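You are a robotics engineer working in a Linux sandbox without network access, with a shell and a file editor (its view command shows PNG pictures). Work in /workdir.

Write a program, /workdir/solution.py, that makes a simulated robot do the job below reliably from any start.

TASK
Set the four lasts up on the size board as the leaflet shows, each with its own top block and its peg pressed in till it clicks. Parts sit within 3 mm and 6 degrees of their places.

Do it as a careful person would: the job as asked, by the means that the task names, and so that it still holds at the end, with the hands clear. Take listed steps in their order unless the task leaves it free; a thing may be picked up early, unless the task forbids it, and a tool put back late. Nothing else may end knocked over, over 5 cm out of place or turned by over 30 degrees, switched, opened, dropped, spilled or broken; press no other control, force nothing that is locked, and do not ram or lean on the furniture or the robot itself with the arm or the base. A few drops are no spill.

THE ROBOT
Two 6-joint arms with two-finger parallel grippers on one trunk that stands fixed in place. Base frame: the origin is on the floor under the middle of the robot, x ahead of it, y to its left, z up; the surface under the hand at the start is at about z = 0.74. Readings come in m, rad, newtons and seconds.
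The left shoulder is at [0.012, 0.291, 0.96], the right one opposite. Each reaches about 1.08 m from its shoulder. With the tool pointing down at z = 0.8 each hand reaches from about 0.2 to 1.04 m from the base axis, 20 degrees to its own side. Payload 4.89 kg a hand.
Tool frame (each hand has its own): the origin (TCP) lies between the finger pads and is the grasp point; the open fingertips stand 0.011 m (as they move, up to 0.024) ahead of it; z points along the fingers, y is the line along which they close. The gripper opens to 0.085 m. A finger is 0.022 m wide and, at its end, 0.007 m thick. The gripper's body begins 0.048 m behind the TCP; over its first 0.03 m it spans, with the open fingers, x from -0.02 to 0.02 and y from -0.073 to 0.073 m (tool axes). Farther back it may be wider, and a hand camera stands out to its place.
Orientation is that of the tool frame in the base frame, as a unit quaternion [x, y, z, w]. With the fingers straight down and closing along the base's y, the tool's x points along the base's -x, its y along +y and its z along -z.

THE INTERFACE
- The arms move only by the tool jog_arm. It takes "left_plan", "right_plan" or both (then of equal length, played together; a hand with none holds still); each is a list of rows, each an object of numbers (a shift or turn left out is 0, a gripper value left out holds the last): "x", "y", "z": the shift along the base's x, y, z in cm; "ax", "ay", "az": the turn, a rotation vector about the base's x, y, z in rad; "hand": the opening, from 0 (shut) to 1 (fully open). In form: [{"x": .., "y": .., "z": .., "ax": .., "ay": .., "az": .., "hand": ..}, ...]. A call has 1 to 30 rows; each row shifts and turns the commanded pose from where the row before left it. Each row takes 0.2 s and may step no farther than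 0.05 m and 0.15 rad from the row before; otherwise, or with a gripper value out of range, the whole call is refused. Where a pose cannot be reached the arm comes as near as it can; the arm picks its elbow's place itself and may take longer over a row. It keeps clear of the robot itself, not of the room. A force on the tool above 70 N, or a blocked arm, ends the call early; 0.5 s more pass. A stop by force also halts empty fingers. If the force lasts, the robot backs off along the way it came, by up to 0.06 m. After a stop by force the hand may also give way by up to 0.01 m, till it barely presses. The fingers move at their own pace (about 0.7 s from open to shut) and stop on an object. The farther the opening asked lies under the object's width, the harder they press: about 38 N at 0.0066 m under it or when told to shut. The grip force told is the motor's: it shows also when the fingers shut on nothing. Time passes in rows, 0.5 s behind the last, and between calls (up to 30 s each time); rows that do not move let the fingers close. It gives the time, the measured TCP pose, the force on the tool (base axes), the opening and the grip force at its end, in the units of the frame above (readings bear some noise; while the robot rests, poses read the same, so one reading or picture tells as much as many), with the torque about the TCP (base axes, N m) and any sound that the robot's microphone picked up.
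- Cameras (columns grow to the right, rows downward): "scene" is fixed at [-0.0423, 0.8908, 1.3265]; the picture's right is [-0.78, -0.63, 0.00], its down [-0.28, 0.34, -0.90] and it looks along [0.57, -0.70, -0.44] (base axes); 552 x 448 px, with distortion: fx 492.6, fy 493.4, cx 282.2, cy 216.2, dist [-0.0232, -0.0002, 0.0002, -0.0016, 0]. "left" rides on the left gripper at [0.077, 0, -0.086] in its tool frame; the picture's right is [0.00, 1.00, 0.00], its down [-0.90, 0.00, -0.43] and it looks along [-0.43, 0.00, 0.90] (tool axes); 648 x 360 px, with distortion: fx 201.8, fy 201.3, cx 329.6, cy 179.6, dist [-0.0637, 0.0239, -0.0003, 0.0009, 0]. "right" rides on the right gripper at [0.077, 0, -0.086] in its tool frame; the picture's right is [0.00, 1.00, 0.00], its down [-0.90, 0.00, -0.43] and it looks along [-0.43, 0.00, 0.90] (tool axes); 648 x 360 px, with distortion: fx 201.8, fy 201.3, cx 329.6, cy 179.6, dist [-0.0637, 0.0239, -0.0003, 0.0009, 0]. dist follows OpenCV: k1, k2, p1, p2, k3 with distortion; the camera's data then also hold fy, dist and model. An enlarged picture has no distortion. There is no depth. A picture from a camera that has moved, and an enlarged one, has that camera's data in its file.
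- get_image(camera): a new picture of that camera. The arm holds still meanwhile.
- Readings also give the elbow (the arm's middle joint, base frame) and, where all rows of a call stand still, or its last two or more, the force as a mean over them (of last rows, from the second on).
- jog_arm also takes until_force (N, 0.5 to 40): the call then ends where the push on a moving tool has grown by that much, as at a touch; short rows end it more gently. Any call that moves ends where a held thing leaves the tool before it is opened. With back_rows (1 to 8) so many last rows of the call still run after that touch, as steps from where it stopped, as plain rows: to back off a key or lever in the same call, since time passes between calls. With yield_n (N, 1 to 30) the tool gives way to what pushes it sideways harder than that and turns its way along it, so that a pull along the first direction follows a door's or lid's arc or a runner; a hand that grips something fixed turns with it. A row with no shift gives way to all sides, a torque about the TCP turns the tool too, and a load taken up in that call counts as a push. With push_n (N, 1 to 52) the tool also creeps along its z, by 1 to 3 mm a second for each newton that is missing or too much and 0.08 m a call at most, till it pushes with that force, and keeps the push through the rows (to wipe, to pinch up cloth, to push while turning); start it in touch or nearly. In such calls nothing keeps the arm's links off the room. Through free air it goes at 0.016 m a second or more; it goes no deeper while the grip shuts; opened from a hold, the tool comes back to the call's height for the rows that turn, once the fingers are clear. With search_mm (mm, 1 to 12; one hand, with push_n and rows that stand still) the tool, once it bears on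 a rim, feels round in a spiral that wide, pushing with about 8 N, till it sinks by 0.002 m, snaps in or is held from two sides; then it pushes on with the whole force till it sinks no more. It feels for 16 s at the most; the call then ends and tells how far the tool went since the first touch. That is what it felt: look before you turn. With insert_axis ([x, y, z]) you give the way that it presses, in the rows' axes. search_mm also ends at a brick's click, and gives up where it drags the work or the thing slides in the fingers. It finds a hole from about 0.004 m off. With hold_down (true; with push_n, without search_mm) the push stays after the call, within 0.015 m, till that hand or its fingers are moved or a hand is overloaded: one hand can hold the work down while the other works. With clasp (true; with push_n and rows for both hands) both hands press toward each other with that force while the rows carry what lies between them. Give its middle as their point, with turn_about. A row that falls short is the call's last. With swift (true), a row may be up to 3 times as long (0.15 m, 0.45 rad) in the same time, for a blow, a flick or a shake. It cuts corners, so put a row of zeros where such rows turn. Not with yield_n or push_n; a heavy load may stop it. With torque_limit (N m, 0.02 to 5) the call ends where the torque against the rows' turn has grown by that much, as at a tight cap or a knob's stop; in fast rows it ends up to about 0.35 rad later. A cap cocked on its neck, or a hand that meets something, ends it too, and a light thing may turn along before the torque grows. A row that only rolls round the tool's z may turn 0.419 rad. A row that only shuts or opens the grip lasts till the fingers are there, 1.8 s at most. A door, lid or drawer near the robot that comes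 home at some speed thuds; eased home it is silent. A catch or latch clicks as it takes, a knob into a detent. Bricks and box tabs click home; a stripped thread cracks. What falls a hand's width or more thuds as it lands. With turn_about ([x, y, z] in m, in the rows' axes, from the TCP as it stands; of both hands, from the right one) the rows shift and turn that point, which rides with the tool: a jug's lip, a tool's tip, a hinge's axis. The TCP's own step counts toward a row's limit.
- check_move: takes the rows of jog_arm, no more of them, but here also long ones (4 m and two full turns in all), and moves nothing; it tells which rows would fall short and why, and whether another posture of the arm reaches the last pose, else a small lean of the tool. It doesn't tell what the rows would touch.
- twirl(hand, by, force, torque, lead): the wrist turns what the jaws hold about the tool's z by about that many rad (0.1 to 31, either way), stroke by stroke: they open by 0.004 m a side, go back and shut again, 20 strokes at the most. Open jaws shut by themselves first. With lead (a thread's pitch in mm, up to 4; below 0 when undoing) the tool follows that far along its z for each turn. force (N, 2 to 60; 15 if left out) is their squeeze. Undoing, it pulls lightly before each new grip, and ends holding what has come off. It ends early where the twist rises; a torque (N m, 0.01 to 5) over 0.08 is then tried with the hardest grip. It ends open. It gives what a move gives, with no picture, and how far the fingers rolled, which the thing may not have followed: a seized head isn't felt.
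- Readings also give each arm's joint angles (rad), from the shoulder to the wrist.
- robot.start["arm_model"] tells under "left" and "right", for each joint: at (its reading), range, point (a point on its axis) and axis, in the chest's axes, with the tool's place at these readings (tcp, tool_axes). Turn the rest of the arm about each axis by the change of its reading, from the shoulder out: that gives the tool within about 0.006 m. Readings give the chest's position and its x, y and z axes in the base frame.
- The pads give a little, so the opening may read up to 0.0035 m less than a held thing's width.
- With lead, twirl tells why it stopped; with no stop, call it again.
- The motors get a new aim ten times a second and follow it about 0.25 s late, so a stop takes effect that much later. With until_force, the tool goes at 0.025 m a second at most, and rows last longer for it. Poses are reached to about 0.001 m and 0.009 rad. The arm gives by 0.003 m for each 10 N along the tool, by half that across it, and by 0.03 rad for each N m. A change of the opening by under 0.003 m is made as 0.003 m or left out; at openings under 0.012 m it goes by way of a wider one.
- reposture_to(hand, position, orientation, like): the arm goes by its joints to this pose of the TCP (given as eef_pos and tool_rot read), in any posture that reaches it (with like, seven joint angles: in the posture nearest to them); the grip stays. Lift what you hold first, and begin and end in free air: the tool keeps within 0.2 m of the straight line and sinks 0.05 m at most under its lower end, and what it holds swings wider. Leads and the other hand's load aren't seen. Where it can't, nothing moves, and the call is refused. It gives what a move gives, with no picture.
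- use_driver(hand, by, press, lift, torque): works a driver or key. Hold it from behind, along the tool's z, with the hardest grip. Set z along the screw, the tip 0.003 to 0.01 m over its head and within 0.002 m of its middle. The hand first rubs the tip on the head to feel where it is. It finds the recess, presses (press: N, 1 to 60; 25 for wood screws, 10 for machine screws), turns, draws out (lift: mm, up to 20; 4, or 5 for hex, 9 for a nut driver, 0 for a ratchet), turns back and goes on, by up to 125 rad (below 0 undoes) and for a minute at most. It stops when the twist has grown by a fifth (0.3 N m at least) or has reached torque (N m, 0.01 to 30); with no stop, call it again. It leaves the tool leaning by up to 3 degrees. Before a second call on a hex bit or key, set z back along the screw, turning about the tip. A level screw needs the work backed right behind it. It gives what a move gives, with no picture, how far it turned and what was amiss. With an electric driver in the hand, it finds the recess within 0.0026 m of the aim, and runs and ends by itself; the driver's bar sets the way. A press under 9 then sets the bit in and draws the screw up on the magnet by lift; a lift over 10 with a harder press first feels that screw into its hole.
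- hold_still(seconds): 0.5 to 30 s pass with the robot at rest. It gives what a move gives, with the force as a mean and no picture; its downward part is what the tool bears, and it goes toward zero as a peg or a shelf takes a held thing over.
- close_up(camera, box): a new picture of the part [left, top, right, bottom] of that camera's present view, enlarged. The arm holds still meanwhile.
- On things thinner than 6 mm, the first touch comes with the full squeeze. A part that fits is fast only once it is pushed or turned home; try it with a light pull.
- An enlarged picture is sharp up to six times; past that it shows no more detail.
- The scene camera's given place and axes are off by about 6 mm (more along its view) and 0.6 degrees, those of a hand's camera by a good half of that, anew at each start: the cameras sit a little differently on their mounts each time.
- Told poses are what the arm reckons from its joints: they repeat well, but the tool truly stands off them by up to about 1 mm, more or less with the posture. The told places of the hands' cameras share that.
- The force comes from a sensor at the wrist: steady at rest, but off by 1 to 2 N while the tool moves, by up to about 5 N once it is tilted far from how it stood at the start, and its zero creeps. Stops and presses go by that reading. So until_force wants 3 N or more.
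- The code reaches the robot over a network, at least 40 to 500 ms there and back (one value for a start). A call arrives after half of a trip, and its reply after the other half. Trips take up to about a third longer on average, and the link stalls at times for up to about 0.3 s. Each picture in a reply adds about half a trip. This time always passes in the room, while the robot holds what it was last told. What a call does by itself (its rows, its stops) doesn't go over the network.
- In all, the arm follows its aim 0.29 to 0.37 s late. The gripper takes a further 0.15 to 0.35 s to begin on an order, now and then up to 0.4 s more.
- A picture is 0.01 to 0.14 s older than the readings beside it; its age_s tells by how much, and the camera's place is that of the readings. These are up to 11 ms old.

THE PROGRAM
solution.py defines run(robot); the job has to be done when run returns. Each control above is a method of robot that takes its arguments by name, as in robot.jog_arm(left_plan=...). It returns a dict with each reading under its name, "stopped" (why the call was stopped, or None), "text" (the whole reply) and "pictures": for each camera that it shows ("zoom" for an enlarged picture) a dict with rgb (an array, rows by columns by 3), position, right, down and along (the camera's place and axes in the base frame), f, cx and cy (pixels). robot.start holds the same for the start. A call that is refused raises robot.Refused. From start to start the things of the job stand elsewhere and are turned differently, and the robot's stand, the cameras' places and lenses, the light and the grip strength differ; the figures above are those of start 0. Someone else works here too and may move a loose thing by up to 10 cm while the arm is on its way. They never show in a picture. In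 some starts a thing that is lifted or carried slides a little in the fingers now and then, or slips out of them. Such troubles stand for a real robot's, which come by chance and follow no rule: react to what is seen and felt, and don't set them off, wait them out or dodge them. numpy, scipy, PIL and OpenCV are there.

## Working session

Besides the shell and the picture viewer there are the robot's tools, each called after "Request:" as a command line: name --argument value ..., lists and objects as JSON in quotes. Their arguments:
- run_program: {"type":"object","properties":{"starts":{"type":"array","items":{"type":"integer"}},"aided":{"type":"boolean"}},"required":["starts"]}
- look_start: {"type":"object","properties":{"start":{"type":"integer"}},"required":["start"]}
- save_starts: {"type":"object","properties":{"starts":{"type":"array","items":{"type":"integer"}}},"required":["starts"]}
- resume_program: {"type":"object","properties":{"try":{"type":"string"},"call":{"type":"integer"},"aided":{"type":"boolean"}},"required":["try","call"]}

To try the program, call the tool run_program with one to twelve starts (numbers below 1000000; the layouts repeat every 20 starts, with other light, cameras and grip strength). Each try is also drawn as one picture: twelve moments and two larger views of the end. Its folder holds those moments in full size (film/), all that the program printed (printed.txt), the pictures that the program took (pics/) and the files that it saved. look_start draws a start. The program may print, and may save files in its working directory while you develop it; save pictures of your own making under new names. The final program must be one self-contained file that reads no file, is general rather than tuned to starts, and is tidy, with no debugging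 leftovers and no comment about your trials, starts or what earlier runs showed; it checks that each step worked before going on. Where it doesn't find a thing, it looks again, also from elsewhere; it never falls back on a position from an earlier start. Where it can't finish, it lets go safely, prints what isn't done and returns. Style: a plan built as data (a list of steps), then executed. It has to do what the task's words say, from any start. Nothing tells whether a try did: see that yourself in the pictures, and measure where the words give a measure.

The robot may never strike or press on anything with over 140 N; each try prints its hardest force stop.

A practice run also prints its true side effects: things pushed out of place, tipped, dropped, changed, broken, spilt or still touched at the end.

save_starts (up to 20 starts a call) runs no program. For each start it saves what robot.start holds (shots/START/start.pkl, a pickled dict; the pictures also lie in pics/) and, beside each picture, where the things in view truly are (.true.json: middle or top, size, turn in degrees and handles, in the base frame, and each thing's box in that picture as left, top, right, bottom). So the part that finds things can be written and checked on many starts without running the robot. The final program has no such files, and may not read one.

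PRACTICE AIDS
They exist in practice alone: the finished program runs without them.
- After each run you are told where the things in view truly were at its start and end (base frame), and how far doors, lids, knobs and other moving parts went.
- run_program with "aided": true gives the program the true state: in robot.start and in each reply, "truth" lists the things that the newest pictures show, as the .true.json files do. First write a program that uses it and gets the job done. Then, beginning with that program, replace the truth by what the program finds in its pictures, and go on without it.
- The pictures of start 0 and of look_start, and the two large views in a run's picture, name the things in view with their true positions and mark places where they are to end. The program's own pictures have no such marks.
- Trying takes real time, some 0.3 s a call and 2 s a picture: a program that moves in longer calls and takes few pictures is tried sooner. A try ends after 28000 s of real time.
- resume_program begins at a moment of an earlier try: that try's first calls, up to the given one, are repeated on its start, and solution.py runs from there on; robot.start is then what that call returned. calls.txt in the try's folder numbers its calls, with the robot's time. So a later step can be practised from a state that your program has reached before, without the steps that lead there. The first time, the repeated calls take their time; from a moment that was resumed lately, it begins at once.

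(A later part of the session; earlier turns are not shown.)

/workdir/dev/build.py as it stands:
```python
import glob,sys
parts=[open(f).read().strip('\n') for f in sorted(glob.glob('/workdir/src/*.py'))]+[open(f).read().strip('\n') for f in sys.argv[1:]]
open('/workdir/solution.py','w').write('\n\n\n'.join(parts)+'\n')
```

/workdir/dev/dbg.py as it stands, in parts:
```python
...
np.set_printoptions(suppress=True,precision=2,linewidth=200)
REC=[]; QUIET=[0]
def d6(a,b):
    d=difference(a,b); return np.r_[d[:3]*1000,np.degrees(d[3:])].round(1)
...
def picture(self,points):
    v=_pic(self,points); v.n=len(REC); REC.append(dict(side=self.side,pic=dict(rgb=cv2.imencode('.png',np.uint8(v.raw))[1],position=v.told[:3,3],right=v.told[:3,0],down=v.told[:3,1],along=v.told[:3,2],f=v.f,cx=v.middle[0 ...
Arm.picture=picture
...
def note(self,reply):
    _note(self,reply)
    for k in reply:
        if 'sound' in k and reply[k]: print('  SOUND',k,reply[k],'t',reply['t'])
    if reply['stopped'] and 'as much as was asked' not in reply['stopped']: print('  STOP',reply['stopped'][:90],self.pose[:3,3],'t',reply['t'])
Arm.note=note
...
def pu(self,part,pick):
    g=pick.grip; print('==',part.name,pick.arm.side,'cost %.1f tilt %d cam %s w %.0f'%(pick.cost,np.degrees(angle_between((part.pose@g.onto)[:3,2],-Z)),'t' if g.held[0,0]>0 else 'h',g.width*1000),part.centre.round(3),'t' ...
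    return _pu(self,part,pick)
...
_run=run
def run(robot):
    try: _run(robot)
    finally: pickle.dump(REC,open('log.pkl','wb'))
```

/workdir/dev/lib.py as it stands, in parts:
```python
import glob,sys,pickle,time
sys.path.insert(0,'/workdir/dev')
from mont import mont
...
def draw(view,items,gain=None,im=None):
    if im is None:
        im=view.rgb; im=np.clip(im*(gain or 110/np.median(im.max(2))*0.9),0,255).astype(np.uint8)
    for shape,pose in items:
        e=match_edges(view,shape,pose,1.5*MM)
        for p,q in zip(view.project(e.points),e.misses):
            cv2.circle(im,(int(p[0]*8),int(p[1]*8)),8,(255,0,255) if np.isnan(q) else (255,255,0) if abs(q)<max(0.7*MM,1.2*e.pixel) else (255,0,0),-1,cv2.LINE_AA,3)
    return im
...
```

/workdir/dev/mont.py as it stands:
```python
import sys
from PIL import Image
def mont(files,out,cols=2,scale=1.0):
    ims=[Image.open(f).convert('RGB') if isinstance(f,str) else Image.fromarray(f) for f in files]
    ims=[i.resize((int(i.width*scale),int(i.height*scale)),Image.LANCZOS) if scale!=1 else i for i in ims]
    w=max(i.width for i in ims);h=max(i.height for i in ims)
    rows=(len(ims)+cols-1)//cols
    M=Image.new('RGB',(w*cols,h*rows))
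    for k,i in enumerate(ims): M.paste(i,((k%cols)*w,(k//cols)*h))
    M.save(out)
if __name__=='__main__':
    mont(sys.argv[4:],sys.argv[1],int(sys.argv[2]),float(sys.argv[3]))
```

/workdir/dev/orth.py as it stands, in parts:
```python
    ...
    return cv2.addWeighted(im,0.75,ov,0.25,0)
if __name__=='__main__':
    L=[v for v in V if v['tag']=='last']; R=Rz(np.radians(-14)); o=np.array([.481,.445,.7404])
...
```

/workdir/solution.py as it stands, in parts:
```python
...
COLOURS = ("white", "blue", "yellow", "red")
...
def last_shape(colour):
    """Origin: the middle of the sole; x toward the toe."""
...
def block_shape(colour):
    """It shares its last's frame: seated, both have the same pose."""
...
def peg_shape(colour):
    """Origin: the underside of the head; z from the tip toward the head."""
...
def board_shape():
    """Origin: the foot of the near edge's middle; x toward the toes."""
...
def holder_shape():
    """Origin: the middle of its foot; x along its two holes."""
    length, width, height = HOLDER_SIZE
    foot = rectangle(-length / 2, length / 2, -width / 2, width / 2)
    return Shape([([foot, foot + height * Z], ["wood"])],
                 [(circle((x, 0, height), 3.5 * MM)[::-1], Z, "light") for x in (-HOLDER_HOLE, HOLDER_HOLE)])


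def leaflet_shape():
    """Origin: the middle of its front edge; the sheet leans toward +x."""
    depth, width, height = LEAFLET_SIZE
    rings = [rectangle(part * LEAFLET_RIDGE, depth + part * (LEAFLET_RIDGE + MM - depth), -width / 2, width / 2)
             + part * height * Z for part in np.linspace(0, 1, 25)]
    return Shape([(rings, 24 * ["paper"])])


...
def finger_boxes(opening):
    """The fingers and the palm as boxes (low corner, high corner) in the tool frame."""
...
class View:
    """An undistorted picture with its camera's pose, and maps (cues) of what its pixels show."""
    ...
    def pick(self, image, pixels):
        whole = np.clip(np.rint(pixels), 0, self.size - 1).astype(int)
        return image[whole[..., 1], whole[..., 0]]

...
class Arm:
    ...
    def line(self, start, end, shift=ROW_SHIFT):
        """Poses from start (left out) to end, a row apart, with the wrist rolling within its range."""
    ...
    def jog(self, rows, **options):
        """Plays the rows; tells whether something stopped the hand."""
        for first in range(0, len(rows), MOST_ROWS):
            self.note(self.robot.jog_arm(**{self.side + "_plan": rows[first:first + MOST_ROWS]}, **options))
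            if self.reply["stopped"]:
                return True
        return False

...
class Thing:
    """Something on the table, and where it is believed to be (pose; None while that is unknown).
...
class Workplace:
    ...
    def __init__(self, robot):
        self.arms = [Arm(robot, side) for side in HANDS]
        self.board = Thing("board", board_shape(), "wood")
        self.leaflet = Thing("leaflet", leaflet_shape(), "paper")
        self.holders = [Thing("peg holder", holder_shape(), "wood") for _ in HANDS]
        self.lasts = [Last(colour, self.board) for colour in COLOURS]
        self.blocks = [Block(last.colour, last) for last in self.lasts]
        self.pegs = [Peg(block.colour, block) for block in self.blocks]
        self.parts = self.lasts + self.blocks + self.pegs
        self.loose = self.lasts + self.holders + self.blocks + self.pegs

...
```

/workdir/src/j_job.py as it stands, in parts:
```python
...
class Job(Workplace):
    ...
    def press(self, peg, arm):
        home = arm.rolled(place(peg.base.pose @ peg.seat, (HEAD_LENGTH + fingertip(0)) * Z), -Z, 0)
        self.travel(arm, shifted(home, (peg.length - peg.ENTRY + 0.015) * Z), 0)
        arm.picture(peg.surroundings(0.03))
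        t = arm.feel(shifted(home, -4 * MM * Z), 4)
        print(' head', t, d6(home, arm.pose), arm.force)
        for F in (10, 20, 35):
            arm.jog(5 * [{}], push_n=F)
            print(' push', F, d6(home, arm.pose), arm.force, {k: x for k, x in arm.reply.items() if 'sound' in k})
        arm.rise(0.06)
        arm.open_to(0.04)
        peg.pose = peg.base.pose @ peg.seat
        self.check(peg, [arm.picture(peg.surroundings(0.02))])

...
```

Request:
run_program --starts '[40]' --aided true

```text
start 40: the program ran to its end; ended at 766 s after 404 calls; force stops 0; side effects: none; picture: runs/014_start40/film.png
truly, at the start (base frame, m): red-toed last middle [0.497, -0.225, 0.77], turned -43.0 degrees; red-striped top block middle [0.782, 0.526, 0.758], turned 90.0 degrees; yellow-toed last middle [0.701, 0.301, 0.773], turned -17.0 degrees; yellow-striped top block middle [0.744, -0.307, 0.759], turned 172.0 degrees; blue-toed last middle [0.859, -0.414, 0.775], turned 65.0 degrees; blue-striped top block middle [0.669, 0.579, 0.761], turned -155.0 degrees; white-toed last middle [0.481, 0.445, 0.778], turned -14.0 degrees; white-striped top block middle [0.703, -0.201, 0.762], turned 105.0 degrees; locking peg middle [0.754, 0.441, 0.746], turned -85.0 degrees; locking peg middle [0.543, -0.376, 0.746], turned 119.0 degrees; locking peg middle [0.639, -0.393, 0.778], turned -90.0 degrees; locking peg middle [0.695, 0.473, 0.78], turned -90.0 degrees
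truly, at the end (base frame, m): red-toed last middle [0.625, 0.171, 0.78], turned 0.0 degrees; red-striped top block middle [0.62, 0.172, 0.792], turned -1.0 degrees; yellow-toed last middle [0.631, 0.086, 0.783], turned 0.0 degrees; yellow-striped top block middle [0.625, 0.088, 0.796], turned 0.0 degrees; blue-toed last middle [0.638, -0.001, 0.786], turned 0.0 degrees; blue-striped top block middle [0.632, 0.0, 0.801], turned 0.0 degrees; white-toed last middle [0.645, -0.092, 0.788], turned 0.0 degrees; white-striped top block middle [0.638, -0.092, 0.803], turned 0.0 degrees; locking peg middle [0.606, 0.173, 0.795], turned 77.0 degrees; locking peg middle [0.611, 0.088, 0.799], turned -63.0 degrees; locking peg middle [0.617, 0.001, 0.804], turned 164.0 degrees; locking peg middle [0.621, -0.09, 0.807], turned 180.0 degrees
peg is not where it was
  find yellow peg True [87, 88] ([0.549, -0.389, 0.747], 'up', array([-0.9 ,  0.43,  0.03]))
== yellow peg right cost 1.3 tilt 29 cam h w 16 [ 0.55 -0.39  0.75] t 641.1
  #89 confirm yellow peg 0.82 1.00 [ 1.2 -0.8  0.   0.  -0.  -0.7]
  feel pick_up False [-0.4 -0.3  1. ] [0.4 0.  0.6]
  #90 hold 0.68/0.75 [ -3.5  -0.1  11.2  -1.4 -19.3   2.1] open 16.0
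  #91 hold 0.76/0.98 [  2.4  -0.3 -12.    1.1  16.7  -2.7] open 16.0
  #91 sight_base yellow top block 1.00 0.62 [ 0.7  0.1  0.  -0.   0.   0.2]
  #92 hold 0.86/0.86 [ 0.4 -0.   0.6  0.  -0.1 -0. ] open 16.0
  #92 sight_base yellow top block 0.96 0.69 [0.9 0.3 0.  0.  0.  0.1]
  feel put_in False [-1.  -0.9 -0.1] [0.9 0.8 0.5]
  feel press True [-0.   0.5 12.1] [-0.4  0.1  1. ]
 head True [-0.   0.5  8.1  0.2  0.3 -0. ] [-0.4  0.1  1. ]
 push 10 [-0.3  0.5  7.9  0.2  0.2 -0. ] [-0.92 -0.64  8.91] {}
 push 20 [ 0.1  0.6  0.2  0.1  0.1 -0. ] [-1.19 -1.23 12.43] {}
 push 35 [-0.   0.5  0.   0.2  0.2 -0. ] [-5.22 -4.47 30.01] {}
  #94 sight_base yellow top block 0.89 0.72 [0.8 1.5 0.  0.  0.  0.1]
  #94 check yellow peg 1.00 0.56 [ 0.3 -0.1 -0.5  0.5 -0.6 -0.2]
== red peg left cost 0.4 tilt 29 cam h w 16 [0.77 0.45 0.75] t 574.7
  #95 confirm red peg 0.92 1.00 [-0.1 -0.6  0.   0.  -0.  -0.5]
  feel pick_up False [ 0.4  0.3 -0.1] [0.9 1.4 1.4]
  #96 hold 0.46/0.63 [ -9.   -1.1  19.5   0.1 -31.   -0. ] open 15.6
  #97 hold 0.71/0.97 [ -2.5   0.4 -20.7  -0.9  29.4  -0.6] open 15.6
  #97 sight_base red top block 0.94 0.62 [-0.5 -0.3  0.  -0.   0.  -0.3]
  #98 hold 0.94/0.94 [ 0.1 -0.  -0.3  0.   1.   0.1] open 15.6
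  #98 sight_base red top block 0.86 0.74 [-1.  -1.3  0.   0.  -0.  -0.1]
  feel put_in True [-0.2  0.2 30.4] [-0.2  2.   4.6]
  #99 hold 0.84/0.91 [ 0.7  0.1 -0.9 -0.  -1.2 -0.2] open 15.6
  #99 sight_base red top block 0.84 0.78 [-1.1 -1.2  0.   0.  -0.  -0.1]
  #100 hold 0.94/0.94 [ 0.  -0.1 -0.1  0.   0.7  0.1] open 15.6
  #100 sight_base red top block 0.80 0.80 [-1.4 -1.3  0.   0.  -0.  -0.3]
  feel put_in False [ 0.4  0.4 -0.3] [0.9 2.1 3.6]
  feel press True [ 0.1  0.5 11.8] [-0.6  0.1  1.7]
 head True [ 0.1  0.5  7.8  0.1 -0.2 -0.1] [-0.6  0.1  1.7]
 push 10 [ 0.3  0.5  7.7  0.1 -0.2 -0.1] [-1.69  0.46  8.67] {}
 push 20 [ 0.9  0.2  3.6  0.1 -0.2 -0.1] [-2.19  0.34 14.97] {}
 push 35 [ 0.8  0.2 -0.3  0.1 -0.4 -0.1] [-4.67  2.58 28.13] {}
  #102 sight_base red top block 0.89 0.74 [ 0.4 -0.4  0.   0.  -0.   0.3]
  #102 check red peg 0.80 0.61 [ 0.   0.6 -0.6  0.2 -0.4  1.4]
```

```bash
cd /workdir && cat runs/014_start40/printed.txt; ls runs/014_start40; tail -30 runs/014_start40/calls.txt | cut -c1-220
```

```text
== white last left cost 0.0 tilt 0 cam t w 28 [0.47 0.45 0.76] t 42.4
  #17 confirm white last 0.98 1.00 [-0.2 -0.2  0.   0.   0.  -0.1]
  feel pick_up False [-0.1  0.5 -1.1] [-0.2 -1.1  0.4]
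  #18 hold 0.96/0.96 [  2.1  -0.8   2.4  -0.7 -14.3   2.1] open 28.1
  #19 hold 0.95/0.95 [ 0.6 -0.1  1.1  0.1 -4.5  0.1] open 28.5
  #19 sight_base board 1.00 0.60 [ 0.3  1.5  0.   0.   0.  -0.3]
  #20 hold 0.97/0.97 [-0.  -0.1  0.4 -0.1 -0.5  0. ] open 28.5
  #20 sight_base board 1.00 0.52 [ 0.5  1.8  0.   0.   0.  -0.3]
  feel put_in True [-0.3 -0.2  3.6] [-0.8 -1.4 -1.2]
  #21 sight_base board 0.95 0.58 [ 0.4  1.8  0.   0.   0.  -0.4]
  #21 check white last 0.89 1.00 [ 0.3 -0.2  0.3  0.3 -0.1 -0.2]
== blue last right cost 0.0 tilt 0 cam t w 26 [ 0.85 -0.42  0.76] t 85.7
  #22 confirm blue last 0.95 1.00 [ 0.2 -0.4  0.   0.   0.  -0. ]
  feel pick_up False [ 1.   0.3 -0.3] [-0.1  0.2  0.7]
  #23 hold 0.90/0.90 [ 0.7  0.7  0.4 -0.3  0.1  1.7] open 26.2
  #24 hold 0.88/0.88 [ 0.   0.1 -0.2 -0.1 -0.4  0. ] open 26.2
  #24 sight_base board 0.97 0.60 [-0.   0.1  0.   0.   0.  -0.1]
  #25 hold 0.89/0.89 [ 0.1 -0.   0.   0.2 -0.   0.1] open 26.2
  #25 sight_base board 0.96 0.55 [ 0.   0.6  0.   0.   0.  -0.2]
  feel put_in True [0.  0.4 6.8] [ 0.9  0.9 -1.8]
  #26 hold 0.90/0.90 [ 0.3  0.1  0.1  0.  -2.1  0. ] open 26.2
  #26 sight_base board 0.98 0.53 [ 0.1  0.2  0.   0.   0.  -0.1]
  #27 hold 0.90/0.90 [ 0.   0.   0.1 -0.1 -0.  -0.1] open 26.2
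  #27 sight_base board 0.96 0.53 [ 0.4  0.   0.   0.   0.  -0.2]
  feel put_in True [0.2 0.6 4. ] [ 0.1  0.4 -1.3]
  #28 sight_base board 0.95 0.69 [-0.1  0.1  0.   0.   0.  -0.1]
  #28 check blue last 0.94 1.00 [ 1.5  0.3 -0.1 -0.3  0.1 -0.4]
== yellow last left cost 0.7 tilt 0 cam h w 24 [0.69 0.3  0.76] t 133.8
  #29 confirm yellow last 0.97 1.00 [ 0.5 -0.6  0.   0.   0.  -0.2]
  feel pick_up False [-0.6 -0.1 -0.6] [-0.4  0.1  0.7]
  #30 hold 1.00/1.00 [-1.1 -0.4  0.4 -0.1  0.4  0.8] open 24.3
  #31 hold 0.98/0.98 [-0.1 -0.1  0.1  0.   0.1  0.7] open 24.3
  #31 sight_base board 0.97 0.27 [-0.3  1.9  0.   0.   0.  -0.4]
  #32 hold 0.94/0.94 [ 0.1  0.  -0.2  0.   0.  -0.2] open 24.3
  #32 sight_base board 0.99 0.28 [ 0.2  1.9  0.   0.   0.  -0.2]
  feel put_in True [-0.  -0.4  3.9] [-0.1 -1.5 -0.9]
  #33 sight_base board 0.86 0.44 [ 0.1  1.6  0.   0.   0.  -0.1]
  #33 check yellow last 0.95 0.84 [-0.3 -0.6 -0.6 -0.1  0.2 -0.4]
== red last right cost 0.0 tilt 0 cam t w 22 [ 0.49 -0.22  0.76] t 186.7
  #34 confirm red last 0.97 1.00 [ 0.6 -0.5  0.   0.   0.   0.2]
  feel pick_up False [-0.3  0.1  0. ] [ 0.2 -0.3  0.7]
  #35 hold 0.92/0.92 [ 0.3 -0.1 -0.2 -0.5  0.1  1.9] open 22.4
  #36 hold 0.90/0.90 [ 0.1  0.1 -0.2 -0.1 -0.2 -0. ] open 22.4
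  #36 sight_base board 0.88 0.25 [ 1.1 -0.2  0.   0.   0.   0.2]
  #37 hold 0.92/0.92 [ 0.   0.   0.  -0.1 -0.  -0. ] open 22.4
  #37 sight_base board 0.90 0.19 [1.  0.1 0.  0.  0.  0.2]
  feel put_in True [-0.1  0.   4.6] [0.3 0.3 0.8]
  #38 sight_base board 0.80 0.37 [ 1.1 -0.2  0.   0.   0.   0.1]
  #38 check red last 0.90 1.00 [ 0.  -0.3  0.1  0.1 -0.4 -0. ]
== white top block right cost 1.1 tilt 0 cam h w 29 [ 0.7  -0.2   0.76] t 247.9
  #39 confirm white top block 1.00 1.00 [ 0.7 -0.8  0.   0.   0.  -0.2]
  feel pick_up False [-0.8 -1.2  0.6] [0.1 0.  0.4]
  #40 hold 0.98/0.98 [-0.   1.3 -0.5 -0.2  0.   0.7] open 29.3
  #41 hold 0.97/0.97 [ 0.1 -0.1 -0.   0.1  0.1  0.1] open 29.3
  #41 sight_base white last 0.88 0.16 [ 0.4 -1.1  0.  -0.   0.   0.3]
  #42 hold 0.91/0.91 [ 0.1 -0.  -0.1  0.  -0.  -0. ] open 29.3
  #42 sight_base white last 0.93 0.16 [ 0.5 -1.2  0.  -0.  -0.   0.3]
  feel put_in True [ 0.2 -0.   4. ] [0.  0.9 0.9]
  #43 sight_base white last 0.88 0.47 [ 0.5 -1.   0.  -0.   0.  -0.1]
  #43 check white top block 0.92 0.83 [-0.  -1.1 -0.3 -0.4  0.3  0.6]
== blue top block left cost 0.6 tilt 0 cam t w 29 [0.67 0.58 0.76] t 218.3
  #44 confirm blue top block 1.00 1.00 [ 0.5  0.3  0.   0.   0.  -0.1]
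  feel pick_up False [ 0.4 -0.3  0.9] [ 0.9 -0.1  0.1]
  #45 hold 0.96/0.96 [-0.1 -0.1 -0.5 -0.3  0.2 -0.1] open 30.0
  STOP stopped in row 24 (left hand): the held thing left the tool; the commanded pose is now the [0.64 0.2  0.91] t 304.6
SETBACK the left hand did not get where it was sent (stopped in row 24 (left hand): the held thing left the tool; the commanded pose is now the measured one)
  find blue top block True [46, 47] ([0.647, 0.239, 0.764], 'up', array([-0.29, -0.02,  0.96]))
== blue top block left cost 0.7 tilt 16 cam t w 29 [0.65 0.24 0.76] t 317.0
  #48 confirm blue top block 0.99 1.00 [-0.3 -1.1  0.   0.  -0.  -0.7]
  feel pick_up False [ 0.4 -0.   0.3] [-0.1  0.5  1.6]
  #49 hold 0.99/0.99 [ 3.6  0.1  3.1 -0.2 -3.5  2.1] open 27.0
  #50 hold 0.94/0.94 [-0.1 -0.1  0.3 -0.  -0.5 -0.1] open 27.0
  #50 sight_base blue last 0.98 0.15 [-0.8  1.3  0.  -0.   0.  -0.1]
  #51 hold 0.97/0.97 [-0.1 -0.1  0.1 -0.2  0.  -0. ] open 27.0
  #51 sight_base blue last 0.97 0.10 [-0.7  1.5  0.  -0.   0.  -0.1]
  feel put_in True [-0.   0.4  3.9] [ 0.2 -1.   1.3]
  #52 sight_base blue last 0.97 0.42 [-1.   1.2  0.   0.  -0.   0. ]
  #52 check blue top block 0.90 0.95 [-1.4  0.5 -0.8  0.1  0.9 -0.1]
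== yellow top block right cost 0.6 tilt 0 cam t w 29 [ 0.75 -0.31  0.76] t 283.2
  #53 confirm yellow top block 1.00 1.00 [0.5 0.2 0.  0.  0.  0. ]
  feel pick_up False [-0.4  0.5 -0.9] [-0.4  0.2  0.3]
  STOP stopped in row 5 (right hand): the held thing left the tool; the commanded pose is now the [ 0.75 -0.31  0.85] t 376.2
SETBACK the right hand did not get where it was sent (stopped in row 5 (right hand): the held thing left the tool; the commanded pose is now the measured one)
  find yellow top block True [54, 55] ([0.74, -0.313, 0.755], 'up', array([0., 0., 1.]))
== yellow top block right cost 0.6 tilt 0 cam t w 29 [ 0.74 -0.31  0.76] t 388.3
  #56 confirm yellow top block 1.00 1.00 [0.4 0.1 0.  0.  0.  0. ]
  feel pick_up False [ 0.1  0.4 -0.3] [-0.5 -0.2  1.2]
  #57 hold 0.95/0.95 [ 0.3  0.6 -0.5 -0.4 -0.   0.5] open 28.9
  #58 hold 0.97/0.97 [ 0.1  0.1 -0.1  0.1  0.1 -0. ] open 28.9
  #58 sight_base yellow last 0.95 0.13 [-0.2 -0.9  0.   0.  -0.   0.1]
  #59 hold 0.99/0.99 [ 0.1  0.  -0.1 -0.  -0.2 -0.1] open 28.9
  #59 sight_base yellow last 0.97 0.20 [-0.6 -0.9 -0.   0.   0.   0.4]
  feel put_in True [ 0.3 -0.2  4.7] [0.3 0.1 1.7]
  #60 sight_base yellow last 0.84 0.41 [-0.4 -1.3  0.   0.  -0.   0.1]
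  #60 check yellow top block 0.89 0.86 [-0.3 -1.4  0.2 -0.6 -0.3  0.1]
== red top block left cost 1.1 tilt 0 cam h w 29 [0.78 0.52 0.75] t 360.6
  #61 confirm red top block 1.00 1.00 [ 0.4  0.4 -0.   0.   0.  -0.5]
  feel pick_up False [ 0.4 -0.3  0.1] [-0.1 -0.3  0.3]
  #62 hold 0.99/0.99 [ 0.  -0.6 -0.4  0.1  0.3 -0.1] open 27.4
  STOP stopped in row 14 (left hand): the held thing left the tool; the commanded pose is now the [0.63 0.21 0.91] t 451.8
SETBACK the left hand did not get where it was sent (stopped in row 14 (left hand): the held thing left the tool; the commanded pose is now the measured one)
  find red top block True [63, 64] ([0.658, 0.27, 0.753], 'up', array([0., 0., 1.]))
== red top block left cost 1.1 tilt 0 cam h w 29 [0.66 0.27 0.75] t 464.8
  #65 confirm red top block 1.00 1.00 [ 0.3  0.3  0.   0.   0.  -0.2]
  feel pick_up False [ 0.7 -0.1 -0.6] [0.2 0.5 1.1]
  #66 hold 0.89/0.89 [-0.2 -0.6 -0.4  0.1  0.3 -0.1] open 27.7
  STOP stopped in row 4 (left hand): the held thing left the tool; the commanded pose is now the  [0.65 0.26 0.91] t 481.4
SETBACK the left hand did not get where it was sent (stopped in row 4 (left hand): the held thing left the tool; the commanded pose is now the measured one)
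  find red top block True [67, 68] ([0.656, 0.281, 0.753], 'up', array([0., 0., 1.]))
== red top block left cost 1.1 tilt 0 cam h w 29 [0.66 0.28 0.75] t 494.8
  #69 confirm red top block 1.00 1.00 [ 0.3  0.3  0.   0.   0.  -0. ]
  feel pick_up False [-0.5 -0.9 -0. ] [ 0.1 -1.   0.9]
  #70 hold 0.99/0.99 [-0.3 -0.8 -0.7  0.2  0.2 -0.1] open 27.0
  #71 hold 0.94/0.94 [ 0.1 -0.1 -0.  -0.   0.1 -0. ] open 27.0
  #71 sight_base red last 0.96 0.19 [-0.5  1.2  0.   0.   0.  -0.3]
  #72 hold 0.90/0.90 [ 0.   0.  -0.1  0.   0.  -0. ] open 27.0
  #72 sight_base red last 0.88 0.29 [-0.4  1.1  0.  -0.   0.  -0.5]
  feel put_in True [ 0.4 -0.3  4.3] [ 0.  -0.6  1.1]
  #73 sight_base red last 0.98 0.58 [-0.1  1.   0.   0.   0.  -0.5]
  #73 check red top block 0.94 0.84 [-0.1  0.1  0.4  0.1 -0.3  0.3]
== white peg left cost 0.0 tilt 0 cam h w 16 [0.69 0.47 0.8 ] t 521.6
  #74 confirm white peg 1.00 0.56 [ 0.2 -0.1  0.   0.   0.   4.7]
  feel pick_up False [-0.1 -0.5 -0.2] [-0.2 -0.5  0.4]
  #75 hold 0.98/0.98 [-0.   0.   0.2 -0.8  1.  -0. ] open 16.0
  #76 hold 0.98/0.98 [-0.1 -0.1  0.3  0.  -0.4 -0. ] open 16.0
  #76 sight_base white top block 0.95 0.60 [ 0.3  0.8  0.   0.  -0.  -0.3]
  #77 hold 0.94/0.94 [-0.1 -0.   0.2 -0.1  0.1 -0. ] open 16.0
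  #77 sight_base white top block 0.99 0.46 [ 0.2  0.8  0.   0.  -0.  -0.1]
  feel put_in True [0.2 0.  6.8] [-0.1 -1.5  0.7]
  feel press True [ 0.1 -0.1 36.7] [-0.1 -0.7  0.5]
 head True [ 0.1 -0.1 32.7 -0.3 -0.2 -0.1] [-0.1 -0.7  0.5]
 push 10 [ 0.6  0.2 25.7 -0.1 -0.1 -0.1] [0.06 0.19 5.81] {}
 push 20 [ 0.5  0.2 24.  -0.3 -0.3 -0.1] [-0.49  0.3  16.28] {}
 push 35 [ 0.5  0.2  1.8 -0.3 -0.2 -0.1] [-0.77  0.03 15.36] {}
  #79 sight_base white top block 0.94 0.73 [ 0.2  1.1  0.  -0.  -0.  -0.1]
  #79 check white peg 1.00 0.51 [ 0.1 -0.   0.3  0.3 -0.2 -1.2]
== blue peg right cost 0.0 tilt 0 cam h w 16 [ 0.64 -0.39  0.79] t 431.5
  #80 confirm blue peg 0.78 0.56 [-0.2 -1.   0.   0.   0.   8.1]
  feel pick_up False [0.1 0.6 0.9] [-0.1 -0.1  0. ]
  #81 hold 0.70/0.75 [-0.4 -0.2  0.1  0.   1.  -0.2] open 16.0
  #82 hold 0.94/0.94 [-0.3  0.1  0.5  0.  -0.7  0.1] open 16.0
  #82 sight_base blue top block 0.88 0.68 [ 1.2 -1.   0.  -0.   0.   0.3]
  #83 hold 0.94/0.94 [-0.2  0.1  0.4  0.1  0.  -0. ] open 16.0
  #83 sight_base blue top block 0.79 0.58 [ 1.3 -1.2  0.  -0.  -0.   0.1]
  feel put_in True [0.4 0.2 6.4] [ 0.7  0.2 -3.1]
  feel press True [-0.   0.1 31.1] [-0.2 -0.2  0.8]
 head True [-0.   0.1 27.1  0.   0.   0.2] [-0.2 -0.2  0.8]
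 push 10 [ 0.6  0.1 25.5  0.  -0.1  0.2] [-0.82 -0.11  8.18] {}
 push 20 [ 0.6  0.1 20.6  0.  -0.1  0.2] [-1.2  -0.33 14.41] {}
 push 35 [ 0.5  0.4  2.6 -0.1 -0.   0.2] [-2.25 -0.99 15.63] {}
  #85 sight_base blue top block 0.92 0.70 [ 1.5 -1.1  0.   0.   0.   0. ]
  #85 check blue peg 0.90 0.53 [ 1.1  0.2 -0.2 -0.2 -0.4 -3.7]
== yellow peg right cost 1.3 tilt 29 cam h w 16 [ 0.55 -0.39  0.75] t 622.0
  #86 confirm yellow peg 0.64 1.00 [ 0.4 -0.4  0.   0.  -0.  -1.7]
SETBACK the yellow peg is not where it was
  find yellow peg True [87, 88] ([0.549, -0.389, 0.747], 'up', array([-0.9 ,  0.43,  0.03]))
== yellow peg right cost 1.3 tilt 29 cam h w 16 [ 0.55 -0.39  0.75] t 641.1
  #89 confirm yellow peg 0.82 1.00 [ 1.2 -0.8  0.   0.  -0.  -0.7]
  feel pick_up False [-0.4 -0.3  1. ] [0.4 0.  0.6]
  #90 hold 0.68/0.75 [ -3.5  -0.1  11.2  -1.4 -19.3   2.1] open 16.0
  #91 hold 0.76/0.98 [  2.4  -0.3 -12.    1.1  16.7  -2.7] open 16.0
  #91 sight_base yellow top block 1.00 0.62 [ 0.7  0.1  0.  -0.   0.   0.2]
  #92 hold 0.86/0.86 [ 0.4 -0.   0.6  0.  -0.1 -0. ] open 16.0
  #92 sight_base yellow top block 0.96 0.69 [0.9 0.3 0.  0.  0.  0.1]
  feel put_in False [-1.  -0.9 -0.1] [0.9 0.8 0.5]
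  feel press True [-0.   0.5 12.1] [-0.4  0.1  1. ]
 head True [-0.   0.5  8.1  0.2  0.3 -0. ] [-0.4  0.1  1. ]
 push 10 [-0.3  0.5  7.9  0.2  0.2 -0. ] [-0.92 -0.64  8.91] {}
 push 20 [ 0.1  0.6  0.2  0.1  0.1 -0. ] [-1.19 -1.23 12.43] {}
 push 35 [-0.   0.5  0.   0.2  0.2 -0. ] [-5.22 -4.47 30.01] {}
  #94 sight_base yellow top block 0.89 0.72 [0.8 1.5 0.  0.  0.  0.1]
  #94 check yellow peg 1.00 0.56 [ 0.3 -0.1 -0.5  0.5 -0.6 -0.2]
== red peg left cost 0.4 tilt 29 cam h w 16 [0.77 0.45 0.75] t 574.7
  #95 confirm red peg 0.92 1.00 [-0.1 -0.6  0.   0.  -0.  -0.5]
  feel pick_up False [ 0.4  0.3 -0.1] [0.9 1.4 1.4]
  #96 hold 0.46/0.63 [ -9.   -1.1  19.5   0.1 -31.   -0. ] open 15.6
  #97 hold 0.71/0.97 [ -2.5   0.4 -20.7  -0.9  29.4  -0.6] open 15.6
  #97 sight_base red top block 0.94 0.62 [-0.5 -0.3  0.  -0.   0.  -0.3]
  #98 hold 0.94/0.94 [ 0.1 -0.  -0.3  0.   1.   0.1] open 15.6
  #98 sight_base red top block 0.86 0.74 [-1.  -1.3  0.   0.  -0.  -0.1]
  feel put_in True [-0.2  0.2 30.4] [-0.2  2.   4.6]
  #99 hold 0.84/0.91 [ 0.7  0.1 -0.9 -0.  -1.2 -0.2] open 15.6
  #99 sight_base red top block 0.84 0.78 [-1.1 -1.2  0.   0.  -0.  -0.1]
  #100 hold 0.94/0.94 [ 0.  -0.1 -0.1  0.   0.7  0.1] open 15.6
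  #100 sight_base red top block 0.80 0.80 [-1.4 -1.3  0.   0.  -0.  -0.3]
  feel put_in False [ 0.4  0.4 -0.3] [0.9 2.1 3.6]
  feel press True [ 0.1  0.5 11.8] [-0.6  0.1  1.7]
 head True [ 0.1  0.5  7.8  0.1 -0.2 -0.1] [-0.6  0.1  1.7]
 push 10 [ 0.3  0.5  7.7  0.1 -0.2 -0.1] [-1.69  0.46  8.67] {}
 push 20 [ 0.9  0.2  3.6  0.1 -0.2 -0.1] [-2.19  0.34 14.97] {}
 push 35 [ 0.8  0.2 -0.3  0.1 -0.4 -0.1] [-4.67  2.58 28.13] {}
  #102 sight_base red top block 0.89 0.74 [ 0.4 -0.4  0.   0.  -0.   0.3]
  #102 check red peg 0.80 0.61 [ 0.   0.6 -0.6  0.2 -0.4  1.4]
calls.txt
film
film.png
log.pkl
pics
printed.txt
solution.py
375 716.4 s jog_arm
376 718.2 s jog_arm
377 718.4 s close_up
378 725.4 s jog_arm
379 725.5 s close_up
380 728.1 s jog_arm
381 728.2 s close_up
382 729.5 s jog_arm
383 730.8 s jog_arm
384 732.0 s jog_arm
385 732.1 s close_up
386 733.9 s jog_arm
387 734.0 s close_up
388 735.3 s jog_arm
389 738.5 s jog_arm
390 739.9 s jog_arm
391 741.5 s jog_arm
392 742.7 s jog_arm
393 744.1 s jog_arm
394 749.4 s jog_arm
395 749.5 s close_up
396 751.7 s jog_arm
397 753.5 s jog_arm
398 755.3 s jog_arm
399 757.1 s jog_arm
400 758.9 s jog_arm
401 759.8 s jog_arm
402 761.4 s jog_arm
403 761.5 s close_up
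404 765.8 s jog_arm
```

View /workdir/runs/014_start40/film.png

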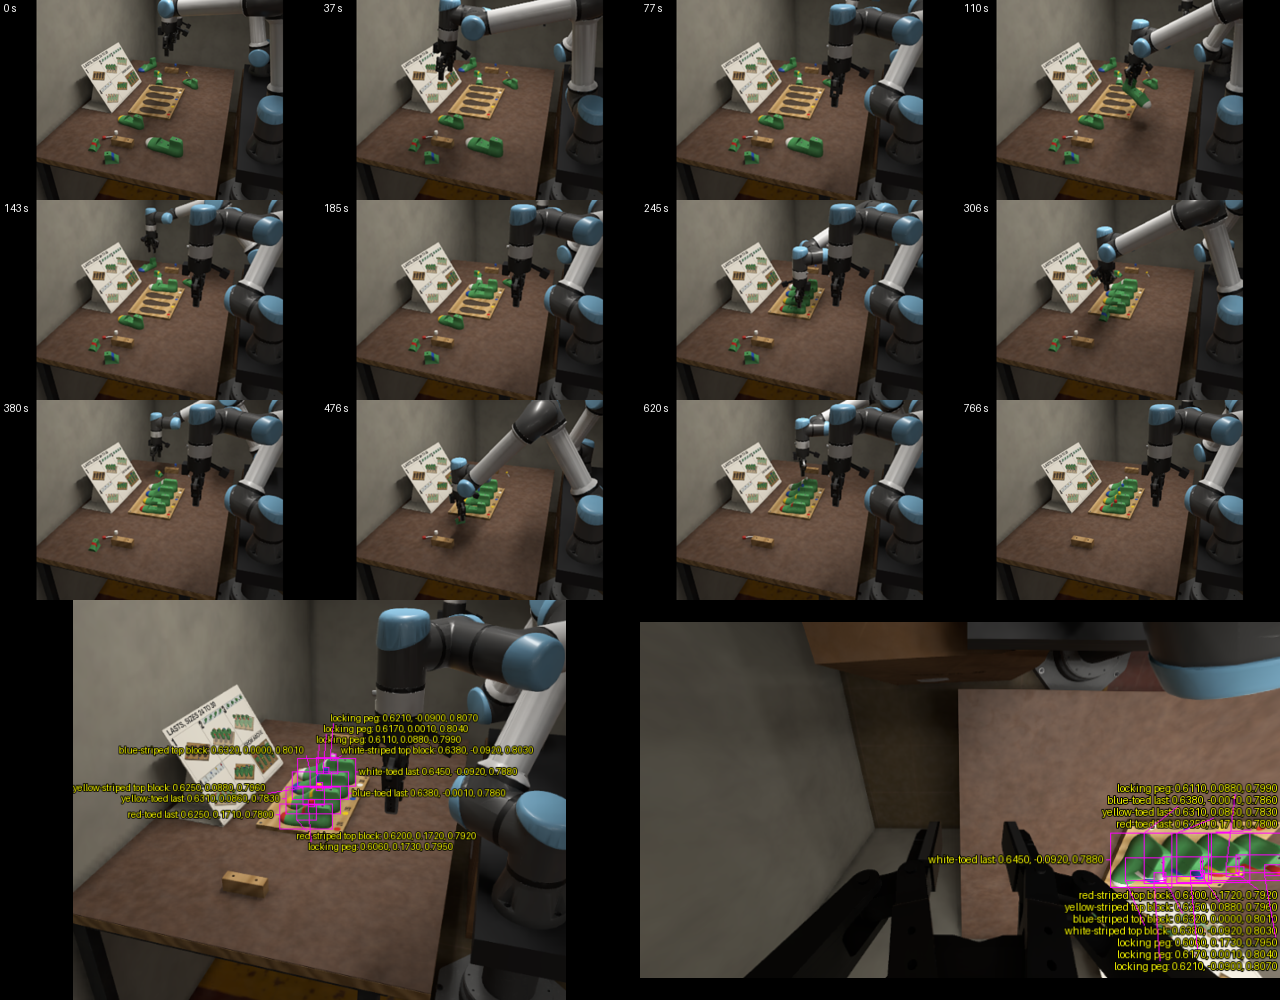

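```bash
cd /workdir && python3 - <<'E'
s=open('dev/dbg.py').read()
s=s.replace("REC=[]; QUIET=[0]","""REC=[]; QUIET=[0]; LOG=open('dbg.txt','w'); _print=print; LAST={}
def print(*a):
    _print(*a,file=LOG); LOG.flush()
class Proxy:
    def __init__(s,r): s._r=r
    def __getattr__(s,k):
        v=getattr(s._r,k)
        if k in('close_up','jog_arm','hold_still'):
            def f(*a,**kw):
                r=v(*a,**kw); LAST['n']=LAST.get('n',0)+1; LAST['t']=r.get('t',LAST.get('t'))
                if k=='close_up': LAST['truth']=r.get('truth')
                return r
            return f
        return v""")
s=s.replace("fits=[]));","truth=LAST.get('truth'),fits=[]));")
s=s.replace("    try: _run(robot)","    try: _run(Proxy(robot))")
s=s.replace("'t',pick.arm.reply['t'])","'t',LAST['t'],'call',LAST['n'])")
s=s.replace("""    for k in reply:
        if 'sound' in k and reply[k]: print('  SOUND',k,reply[k],'t',reply['t'])
""","""    for line in reply['text'].splitlines():
        if any(w in line.lower() for w in('sound','click','thud','heard','micro')): print('  SOUND',line[:150],'t',reply['t'])
""")
open('dev/dbg.py','w').write(s)
s=open('src/j_job.py').read()
s=s.replace("""        for F in (10, 20, 35):
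            arm.jog(5 * [{}], push_n=F)
            print(' push', F, d6(home, arm.pose), arm.force, {k: x for k, x in arm.reply.items() if 'sound' in k})
""","""        for F in (8, 15, 22, 30, 40):
            arm.jog(10 * [{}], push_n=F)
            print(' push', F, d6(home, arm.pose), arm.force)
        if peg.colour == 'white':
            print(arm.reply['text'], list(arm.reply))
""")
open('src/j_job.py','w').write(s)
E
python3 dev/build.py dev/dbg.py && python3 -c "import ast;ast.parse(open('solution.py').read())"; python3 - <<'E'
import pickle
d=pickle.load(open('/workdir/shots/0/start.pkl','rb')); print('text' in d, list(d))
E
cat > dev/show.py <<'E'
import sys
sys.path.insert(0,'/workdir/dev')
from lib import *
class RT:
    pass
SH={}
def shape_of(name):
    if name not in SH:
        c=name.split()[0]
        SH[name]=board_shape() if name=='board' else leaflet_shape() if name=='leaflet' else holder_shape() if 'holder' in name else last_shape(c) if 'last' in name else block_shape(c) if 'block' in name else peg_shape(c)
    return SH[name]
NAMES=['board','leaflet']+[c+' last' for c in COLOURS]+['peg holder']*2+[c+' top block' for c in COLOURS]+[c+' peg' for c in COLOURS]
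def load(run):
    return pickle.load(open(glob.glob(f'/workdir/runs/{run}*/log.pkl')[0],'rb'))
def view_of(r):
    p=dict(r['pic']); p['rgb']=cv2.imdecode(p['rgb'],1); v=View(p,r['mount'],r['balance']); v.tool=r['tool']; v.fingers=finger_boxes(r['opening']); return v
def things_of(r,without=()):
    out=[]
    for n,p in zip(NAMES,r['poses']):
        if p is not None and n not in without:
            t=Thing(n,shape_of(n),None); t.pose=p; out.append(t)
    return out
if __name__=='__main__':
    L=load(sys.argv[1]); ims=[]; plain='plain' in sys.argv
    for a in sys.argv[2:]:
        if not a.isdigit(): continue
        r=L[int(a)]; v=view_of(r)
        im=draw(v,[] if plain else [(shape_of(n),q) for _,n,p,q in r['fits']])
        cv2.putText(im,a,(5,20),0,0.7,(255,255,255),2); ims.append(im)
    mont(ims,'/workdir/pics/a.png',2 if len(ims)<=6 else 3,1.0 if len(ims)<=6 else 0.75)
E
python3 dev/show.py 014 77 78 83 84 90 96
```

```text
True ['stopped', 'text', 't', 'left_eef_pos', 'left_tool_rot', 'left_contact_force', 'left_wrist_torque', 'left_opening', 'left_finger_force', 'left_joint angles', 'left_elbow', 'right_eef_pos', 'right_tool_rot', 'right_contact_force', 'right_wrist_torque', 'right_opening', 'right_finger_force', 'right_joint angles', 'right_elbow', 'chest position', 'chest axes', 'pictures', 'arm_model']
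```

Request:
run_program --starts '[43,44,55]' --aided true

```text
start 43: the program crashed; ended at 546 s after 277 calls; force stops 0; side effects: ls peg2 is still touched; picture: runs/015_start43/film.png
truly, at the start (base frame, m): red-toed last middle [0.802, -0.274, 0.77], turned 136.0 degrees; red-striped top block middle [0.787, 0.414, 0.758], turned 44.0 degrees; yellow-toed last middle [0.506, 0.339, 0.773], turned 2.0 degrees; yellow-striped top block middle [0.646, -0.431, 0.759], turned -150.0 degrees; blue-toed last middle [0.492, -0.224, 0.775], turned -167.0 degrees; blue-striped top block middle [0.611, 0.618, 0.761], turned 85.0 degrees; white-toed last middle [0.605, 0.431, 0.778], turned -2.0 degrees; white-striped top block middle [0.666, -0.24, 0.762], turned -5.0 degrees; locking peg middle [0.504, 0.521, 0.746], turned 163.0 degrees; locking peg middle [0.524, -0.378, 0.746], turned 162.0 degrees; locking peg middle [0.589, -0.343, 0.778], turned -90.0 degrees; locking peg middle [0.645, 0.523, 0.78], turned -90.0 degrees; last leaflet middle [0.872, 0.073, 0.873], turned -90.0 degrees
truly, at the end (base frame, m): red-toed last middle [0.575, 0.222, 0.78], turned 0.0 degrees; red-striped top block middle [0.57, 0.223, 0.792], turned 0.0 degrees; yellow-toed last middle [0.581, 0.136, 0.783], turned 0.0 degrees; yellow-striped top block middle [0.575, 0.137, 0.796], turned 0.0 degrees; blue-toed last middle [0.589, 0.048, 0.785], turned 0.0 degrees; blue-striped top block middle [0.582, 0.05, 0.8], turned 0.0 degrees; white-toed last middle [0.594, -0.041, 0.788], turned 0.0 degrees; white-striped top block middle [0.588, -0.04, 0.803], turned 0.0 degrees; locking peg middle [0.504, 0.521, 0.746], turned 162.0 degrees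; locking peg middle [0.524, -0.378, 0.746], turned 162.0 degrees; locking peg middle [0.565, 0.053, 0.863], turned -175.0 degrees; locking peg middle [0.57, -0.039, 0.806], turned 177.0 degrees; last leaflet middle [0.872, 0.073, 0.873], turned -90.0 degrees
Traceback (most recent call last):
  File "solution.py", line 1442, in run
    job.bring(part)
    ~~~~~~~~~^^^^^^
  File "solution.py", line 1395, in bring
    self.put_in(arm, move.release)
    ~~~~~~~~~~~^^^^^^^^^^^^^^^^^^^
  File "solution.py", line 1345, in put_in
    base = self.sight_base(part, view)
  File "solution.py", line 1327, in sight_base
    raise Setback(f"the {base.name} is not to be seen in its place")
<run_path>.Setback: the blue top block is not to be seen in its place

During handling of the above exception, another exception occurred:

Traceback (most recent call last):
  File "solution.py", line 1524, in run
    try: _run(Proxy(robot))
         ~~~~^^^^^^^^^^^^^^
  File "solution.py", line 1445, in run
    job.recover()
    ~~~~~~~~~~~^^
  File "solution.py", line 1429, in recover
    self.put_down(arm, move.release)
    ~~~~~~~~~~~~~^^^^^^^^^^^^^^^^^^^
  File "solution.py", line 1359, in put_down
    self.travel(arm, shifted(release @ inverse(arm.hold), 0.03 * Z))
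                             ~~~~~~~~^~~~~~~~~~~~~~~~~~~
ValueError: matmul: Input operand 0 does not have enough dimensions (has 0, gufunc core with signature (n?,k),(k,m?)->(n?,m?) requires 1)

start 44: the program crashed; ended at 817 s after 414 calls; force stops 0; side effects: none; picture: runs/015_start44/film.png
truly, at the start (base frame, m): red-toed last middle [0.506, -0.231, 0.77], turned -12.0 degrees; red-striped top block middle [0.707, 0.633, 0.758], turned 80.0 degrees; yellow-toed last middle [0.485, 0.326, 0.773], turned 177.0 degrees; yellow-striped top block middle [0.727, -0.373, 0.759], turned -46.0 degrees; blue-toed last middle [0.606, -0.126, 0.775], turned -179.0 degrees; blue-striped top block middle [0.708, 0.346, 0.761], turned -127.0 degrees; white-toed last middle [0.69, 0.449, 0.778], turned 2.0 degrees; white-striped top block middle [0.546, -0.449, 0.762], turned 21.0 degrees; locking peg middle [0.54, 0.466, 0.746], turned 70.0 degrees; locking peg middle [0.763, -0.189, 0.746], turned 75.0 degrees; locking peg middle [0.589, -0.343, 0.778], turned -90.0 degrees; locking peg middle [0.645, 0.523, 0.78], turned -90.0 degrees; last leaflet middle [0.876, 0.101, 0.873], turned -90.0 degrees
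truly, at the end (base frame, m): red-toed last middle [0.575, 0.221, 0.78], turned 0.0 degrees; red-striped top block middle [0.57, 0.223, 0.792], turned 0.0 degrees; yellow-toed last middle [0.582, 0.137, 0.783], turned 0.0 degrees; yellow-striped top block middle [0.576, 0.138, 0.796], turned 0.0 degrees; blue-toed last middle [0.589, 0.049, 0.785], turned 0.0 degrees; blue-striped top block middle [0.583, 0.05, 0.8], turned 0.0 degrees; white-toed last middle [0.595, -0.041, 0.788], turned 0.0 degrees; white-striped top block middle [0.588, -0.039, 0.803], turned 0.0 degrees; locking peg middle [0.54, 0.466, 0.746], turned 70.0 degrees; locking peg middle [0.763, -0.189, 0.746], turned 75.0 degrees; locking peg middle [0.589, -0.343, 0.778], turned -90.0 degrees; locking peg middle [0.645, 0.523, 0.78], turned -90.0 degrees; last leaflet middle [0.876, 0.101, 0.873], turned -90.0 degrees
Traceback (most recent call last):
  File "solution.py", line 1524, in run
    try: _run(Proxy(robot))
         ~~~~^^^^^^^^^^^^^^
  File "solution.py", line 1442, in run
    job.bring(part)
    ~~~~~~~~~^^^^^^
  File "solution.py", line 1385, in bring
    direct = best_move(choices, [(part.base.pose @ pose, 0) for pose in part.releases()], relief)
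                                  ~~~~~~~~~~~~~~~^~~~~~
ValueError: matmul: Input operand 0 does not have enough dimensions (has 0, gufunc core with signature (n?,k),(k,m?)->(n?,m?) requires 1)

start 55: the program crashed; ended at 449 s after 248 calls; force stops 0; side effects: ls block1 is still touched; picture: runs/015_start55/film.png
truly, at the start (base frame, m): red-toed last middle [0.558, -0.325, 0.77], turned -10.0 degrees; red-striped top block middle [0.666, 0.269, 0.758], turned 137.0 degrees; yellow-toed last middle [0.749, 0.566, 0.773], turned 15.0 degrees; yellow-striped top block middle [0.749, -0.331, 0.759], turned 12.0 degrees; blue-toed last middle [0.736, -0.201, 0.775], turned 7.0 degrees; blue-striped top block middle [0.768, 0.292, 0.761], turned -177.0 degrees; white-toed last middle [0.512, 0.308, 0.778], turned -153.0 degrees; white-striped top block middle [0.807, -0.486, 0.762], turned -154.0 degrees; locking peg middle [0.849, 0.301, 0.746], turned -25.0 degrees; locking peg middle [0.602, -0.48, 0.746], turned -143.0 degrees; locking peg middle [0.689, -0.393, 0.778], turned -90.0 degrees; locking peg middle [0.745, 0.473, 0.78], turned -90.0 degrees; last leaflet middle [0.977, 0.07, 0.873], turned -91.0 degrees
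truly, at the end (base frame, m): red-toed last middle [0.675, 0.172, 0.78], turned -1.0 degrees; red-striped top block middle [0.666, 0.269, 0.758], turned 137.0 degrees; yellow-toed last middle [0.681, 0.087, 0.783], turned 0.0 degrees; yellow-striped top block middle [0.677, 0.087, 0.816], turned 0.0 degrees; blue-toed last middle [0.688, -0.001, 0.785], turned 1.0 degrees; blue-striped top block middle [0.682, 0.0, 0.8], turned 1.0 degrees; white-toed last middle [0.695, -0.091, 0.788], turned 0.0 degrees; white-striped top block middle [0.689, -0.09, 0.803], turned -1.0 degrees; locking peg middle [0.849, 0.301, 0.746], turned -25.0 degrees; locking peg middle [0.602, -0.48, 0.746], turned -143.0 degrees; locking peg middle [0.689, -0.393, 0.778], turned -90.0 degrees; locking peg middle [0.745, 0.473, 0.78], turned -90.0 degrees; last leaflet middle [0.977, 0.07, 0.873], turned -91.0 degrees
Traceback (most recent call last):
  File "solution.py", line 1442, in run
    job.bring(part)
    ~~~~~~~~~^^^^^^
  File "solution.py", line 1395, in bring
    self.put_in(arm, move.release)
    ~~~~~~~~~~~^^^^^^^^^^^^^^^^^^^
  File "solution.py", line 1346, in put_in
    arm.go(station(offset + nudge), shift=0.015)
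    ~~~~~~^^^^^^^^^^^^^^^^^^^^^^^^^^^^^^^^^^^^^^
  File "solution.py", line 771, in go
    raise Setback(f"the {self.side} hand did not get where it was sent ({self.reply['stopped']})")
<run_path>.Setback: the right hand did not get where it was sent (None)

During handling of the above exception, another exception occurred:

Traceback (most recent call last):
  File "solution.py", line 1524, in run
    try: _run(Proxy(robot))
         ~~~~^^^^^^^^^^^^^^
  File "solution.py", line 1445, in run
    job.recover()
    ~~~~~~~~~~~^^
  File "solution.py", line 1429, in recover
    self.put_down(arm, move.release)
    ~~~~~~~~~~~~~^^^^^^^^^^^^^^^^^^^
  File "solution.py", line 1359, in put_down
    self.travel(arm, shifted(release @ inverse(arm.hold), 0.03 * Z))
    ~~~~~~~~~~~^^^^^^^^^^^^^^^^^^^^^^^^^^^^^^^^^^^^^^^^^^^^^^^^^^^^^
  File "solution.py", line 1150, in travel
    route = self.route(arm, goal, max(arm.opening, opening or 0))
  File "solution.py", line 1145, in route
    raise Setback(f"there is no free way for the {arm.side} hand")
<run_path>.Setback: there is no free way for the right hand
```

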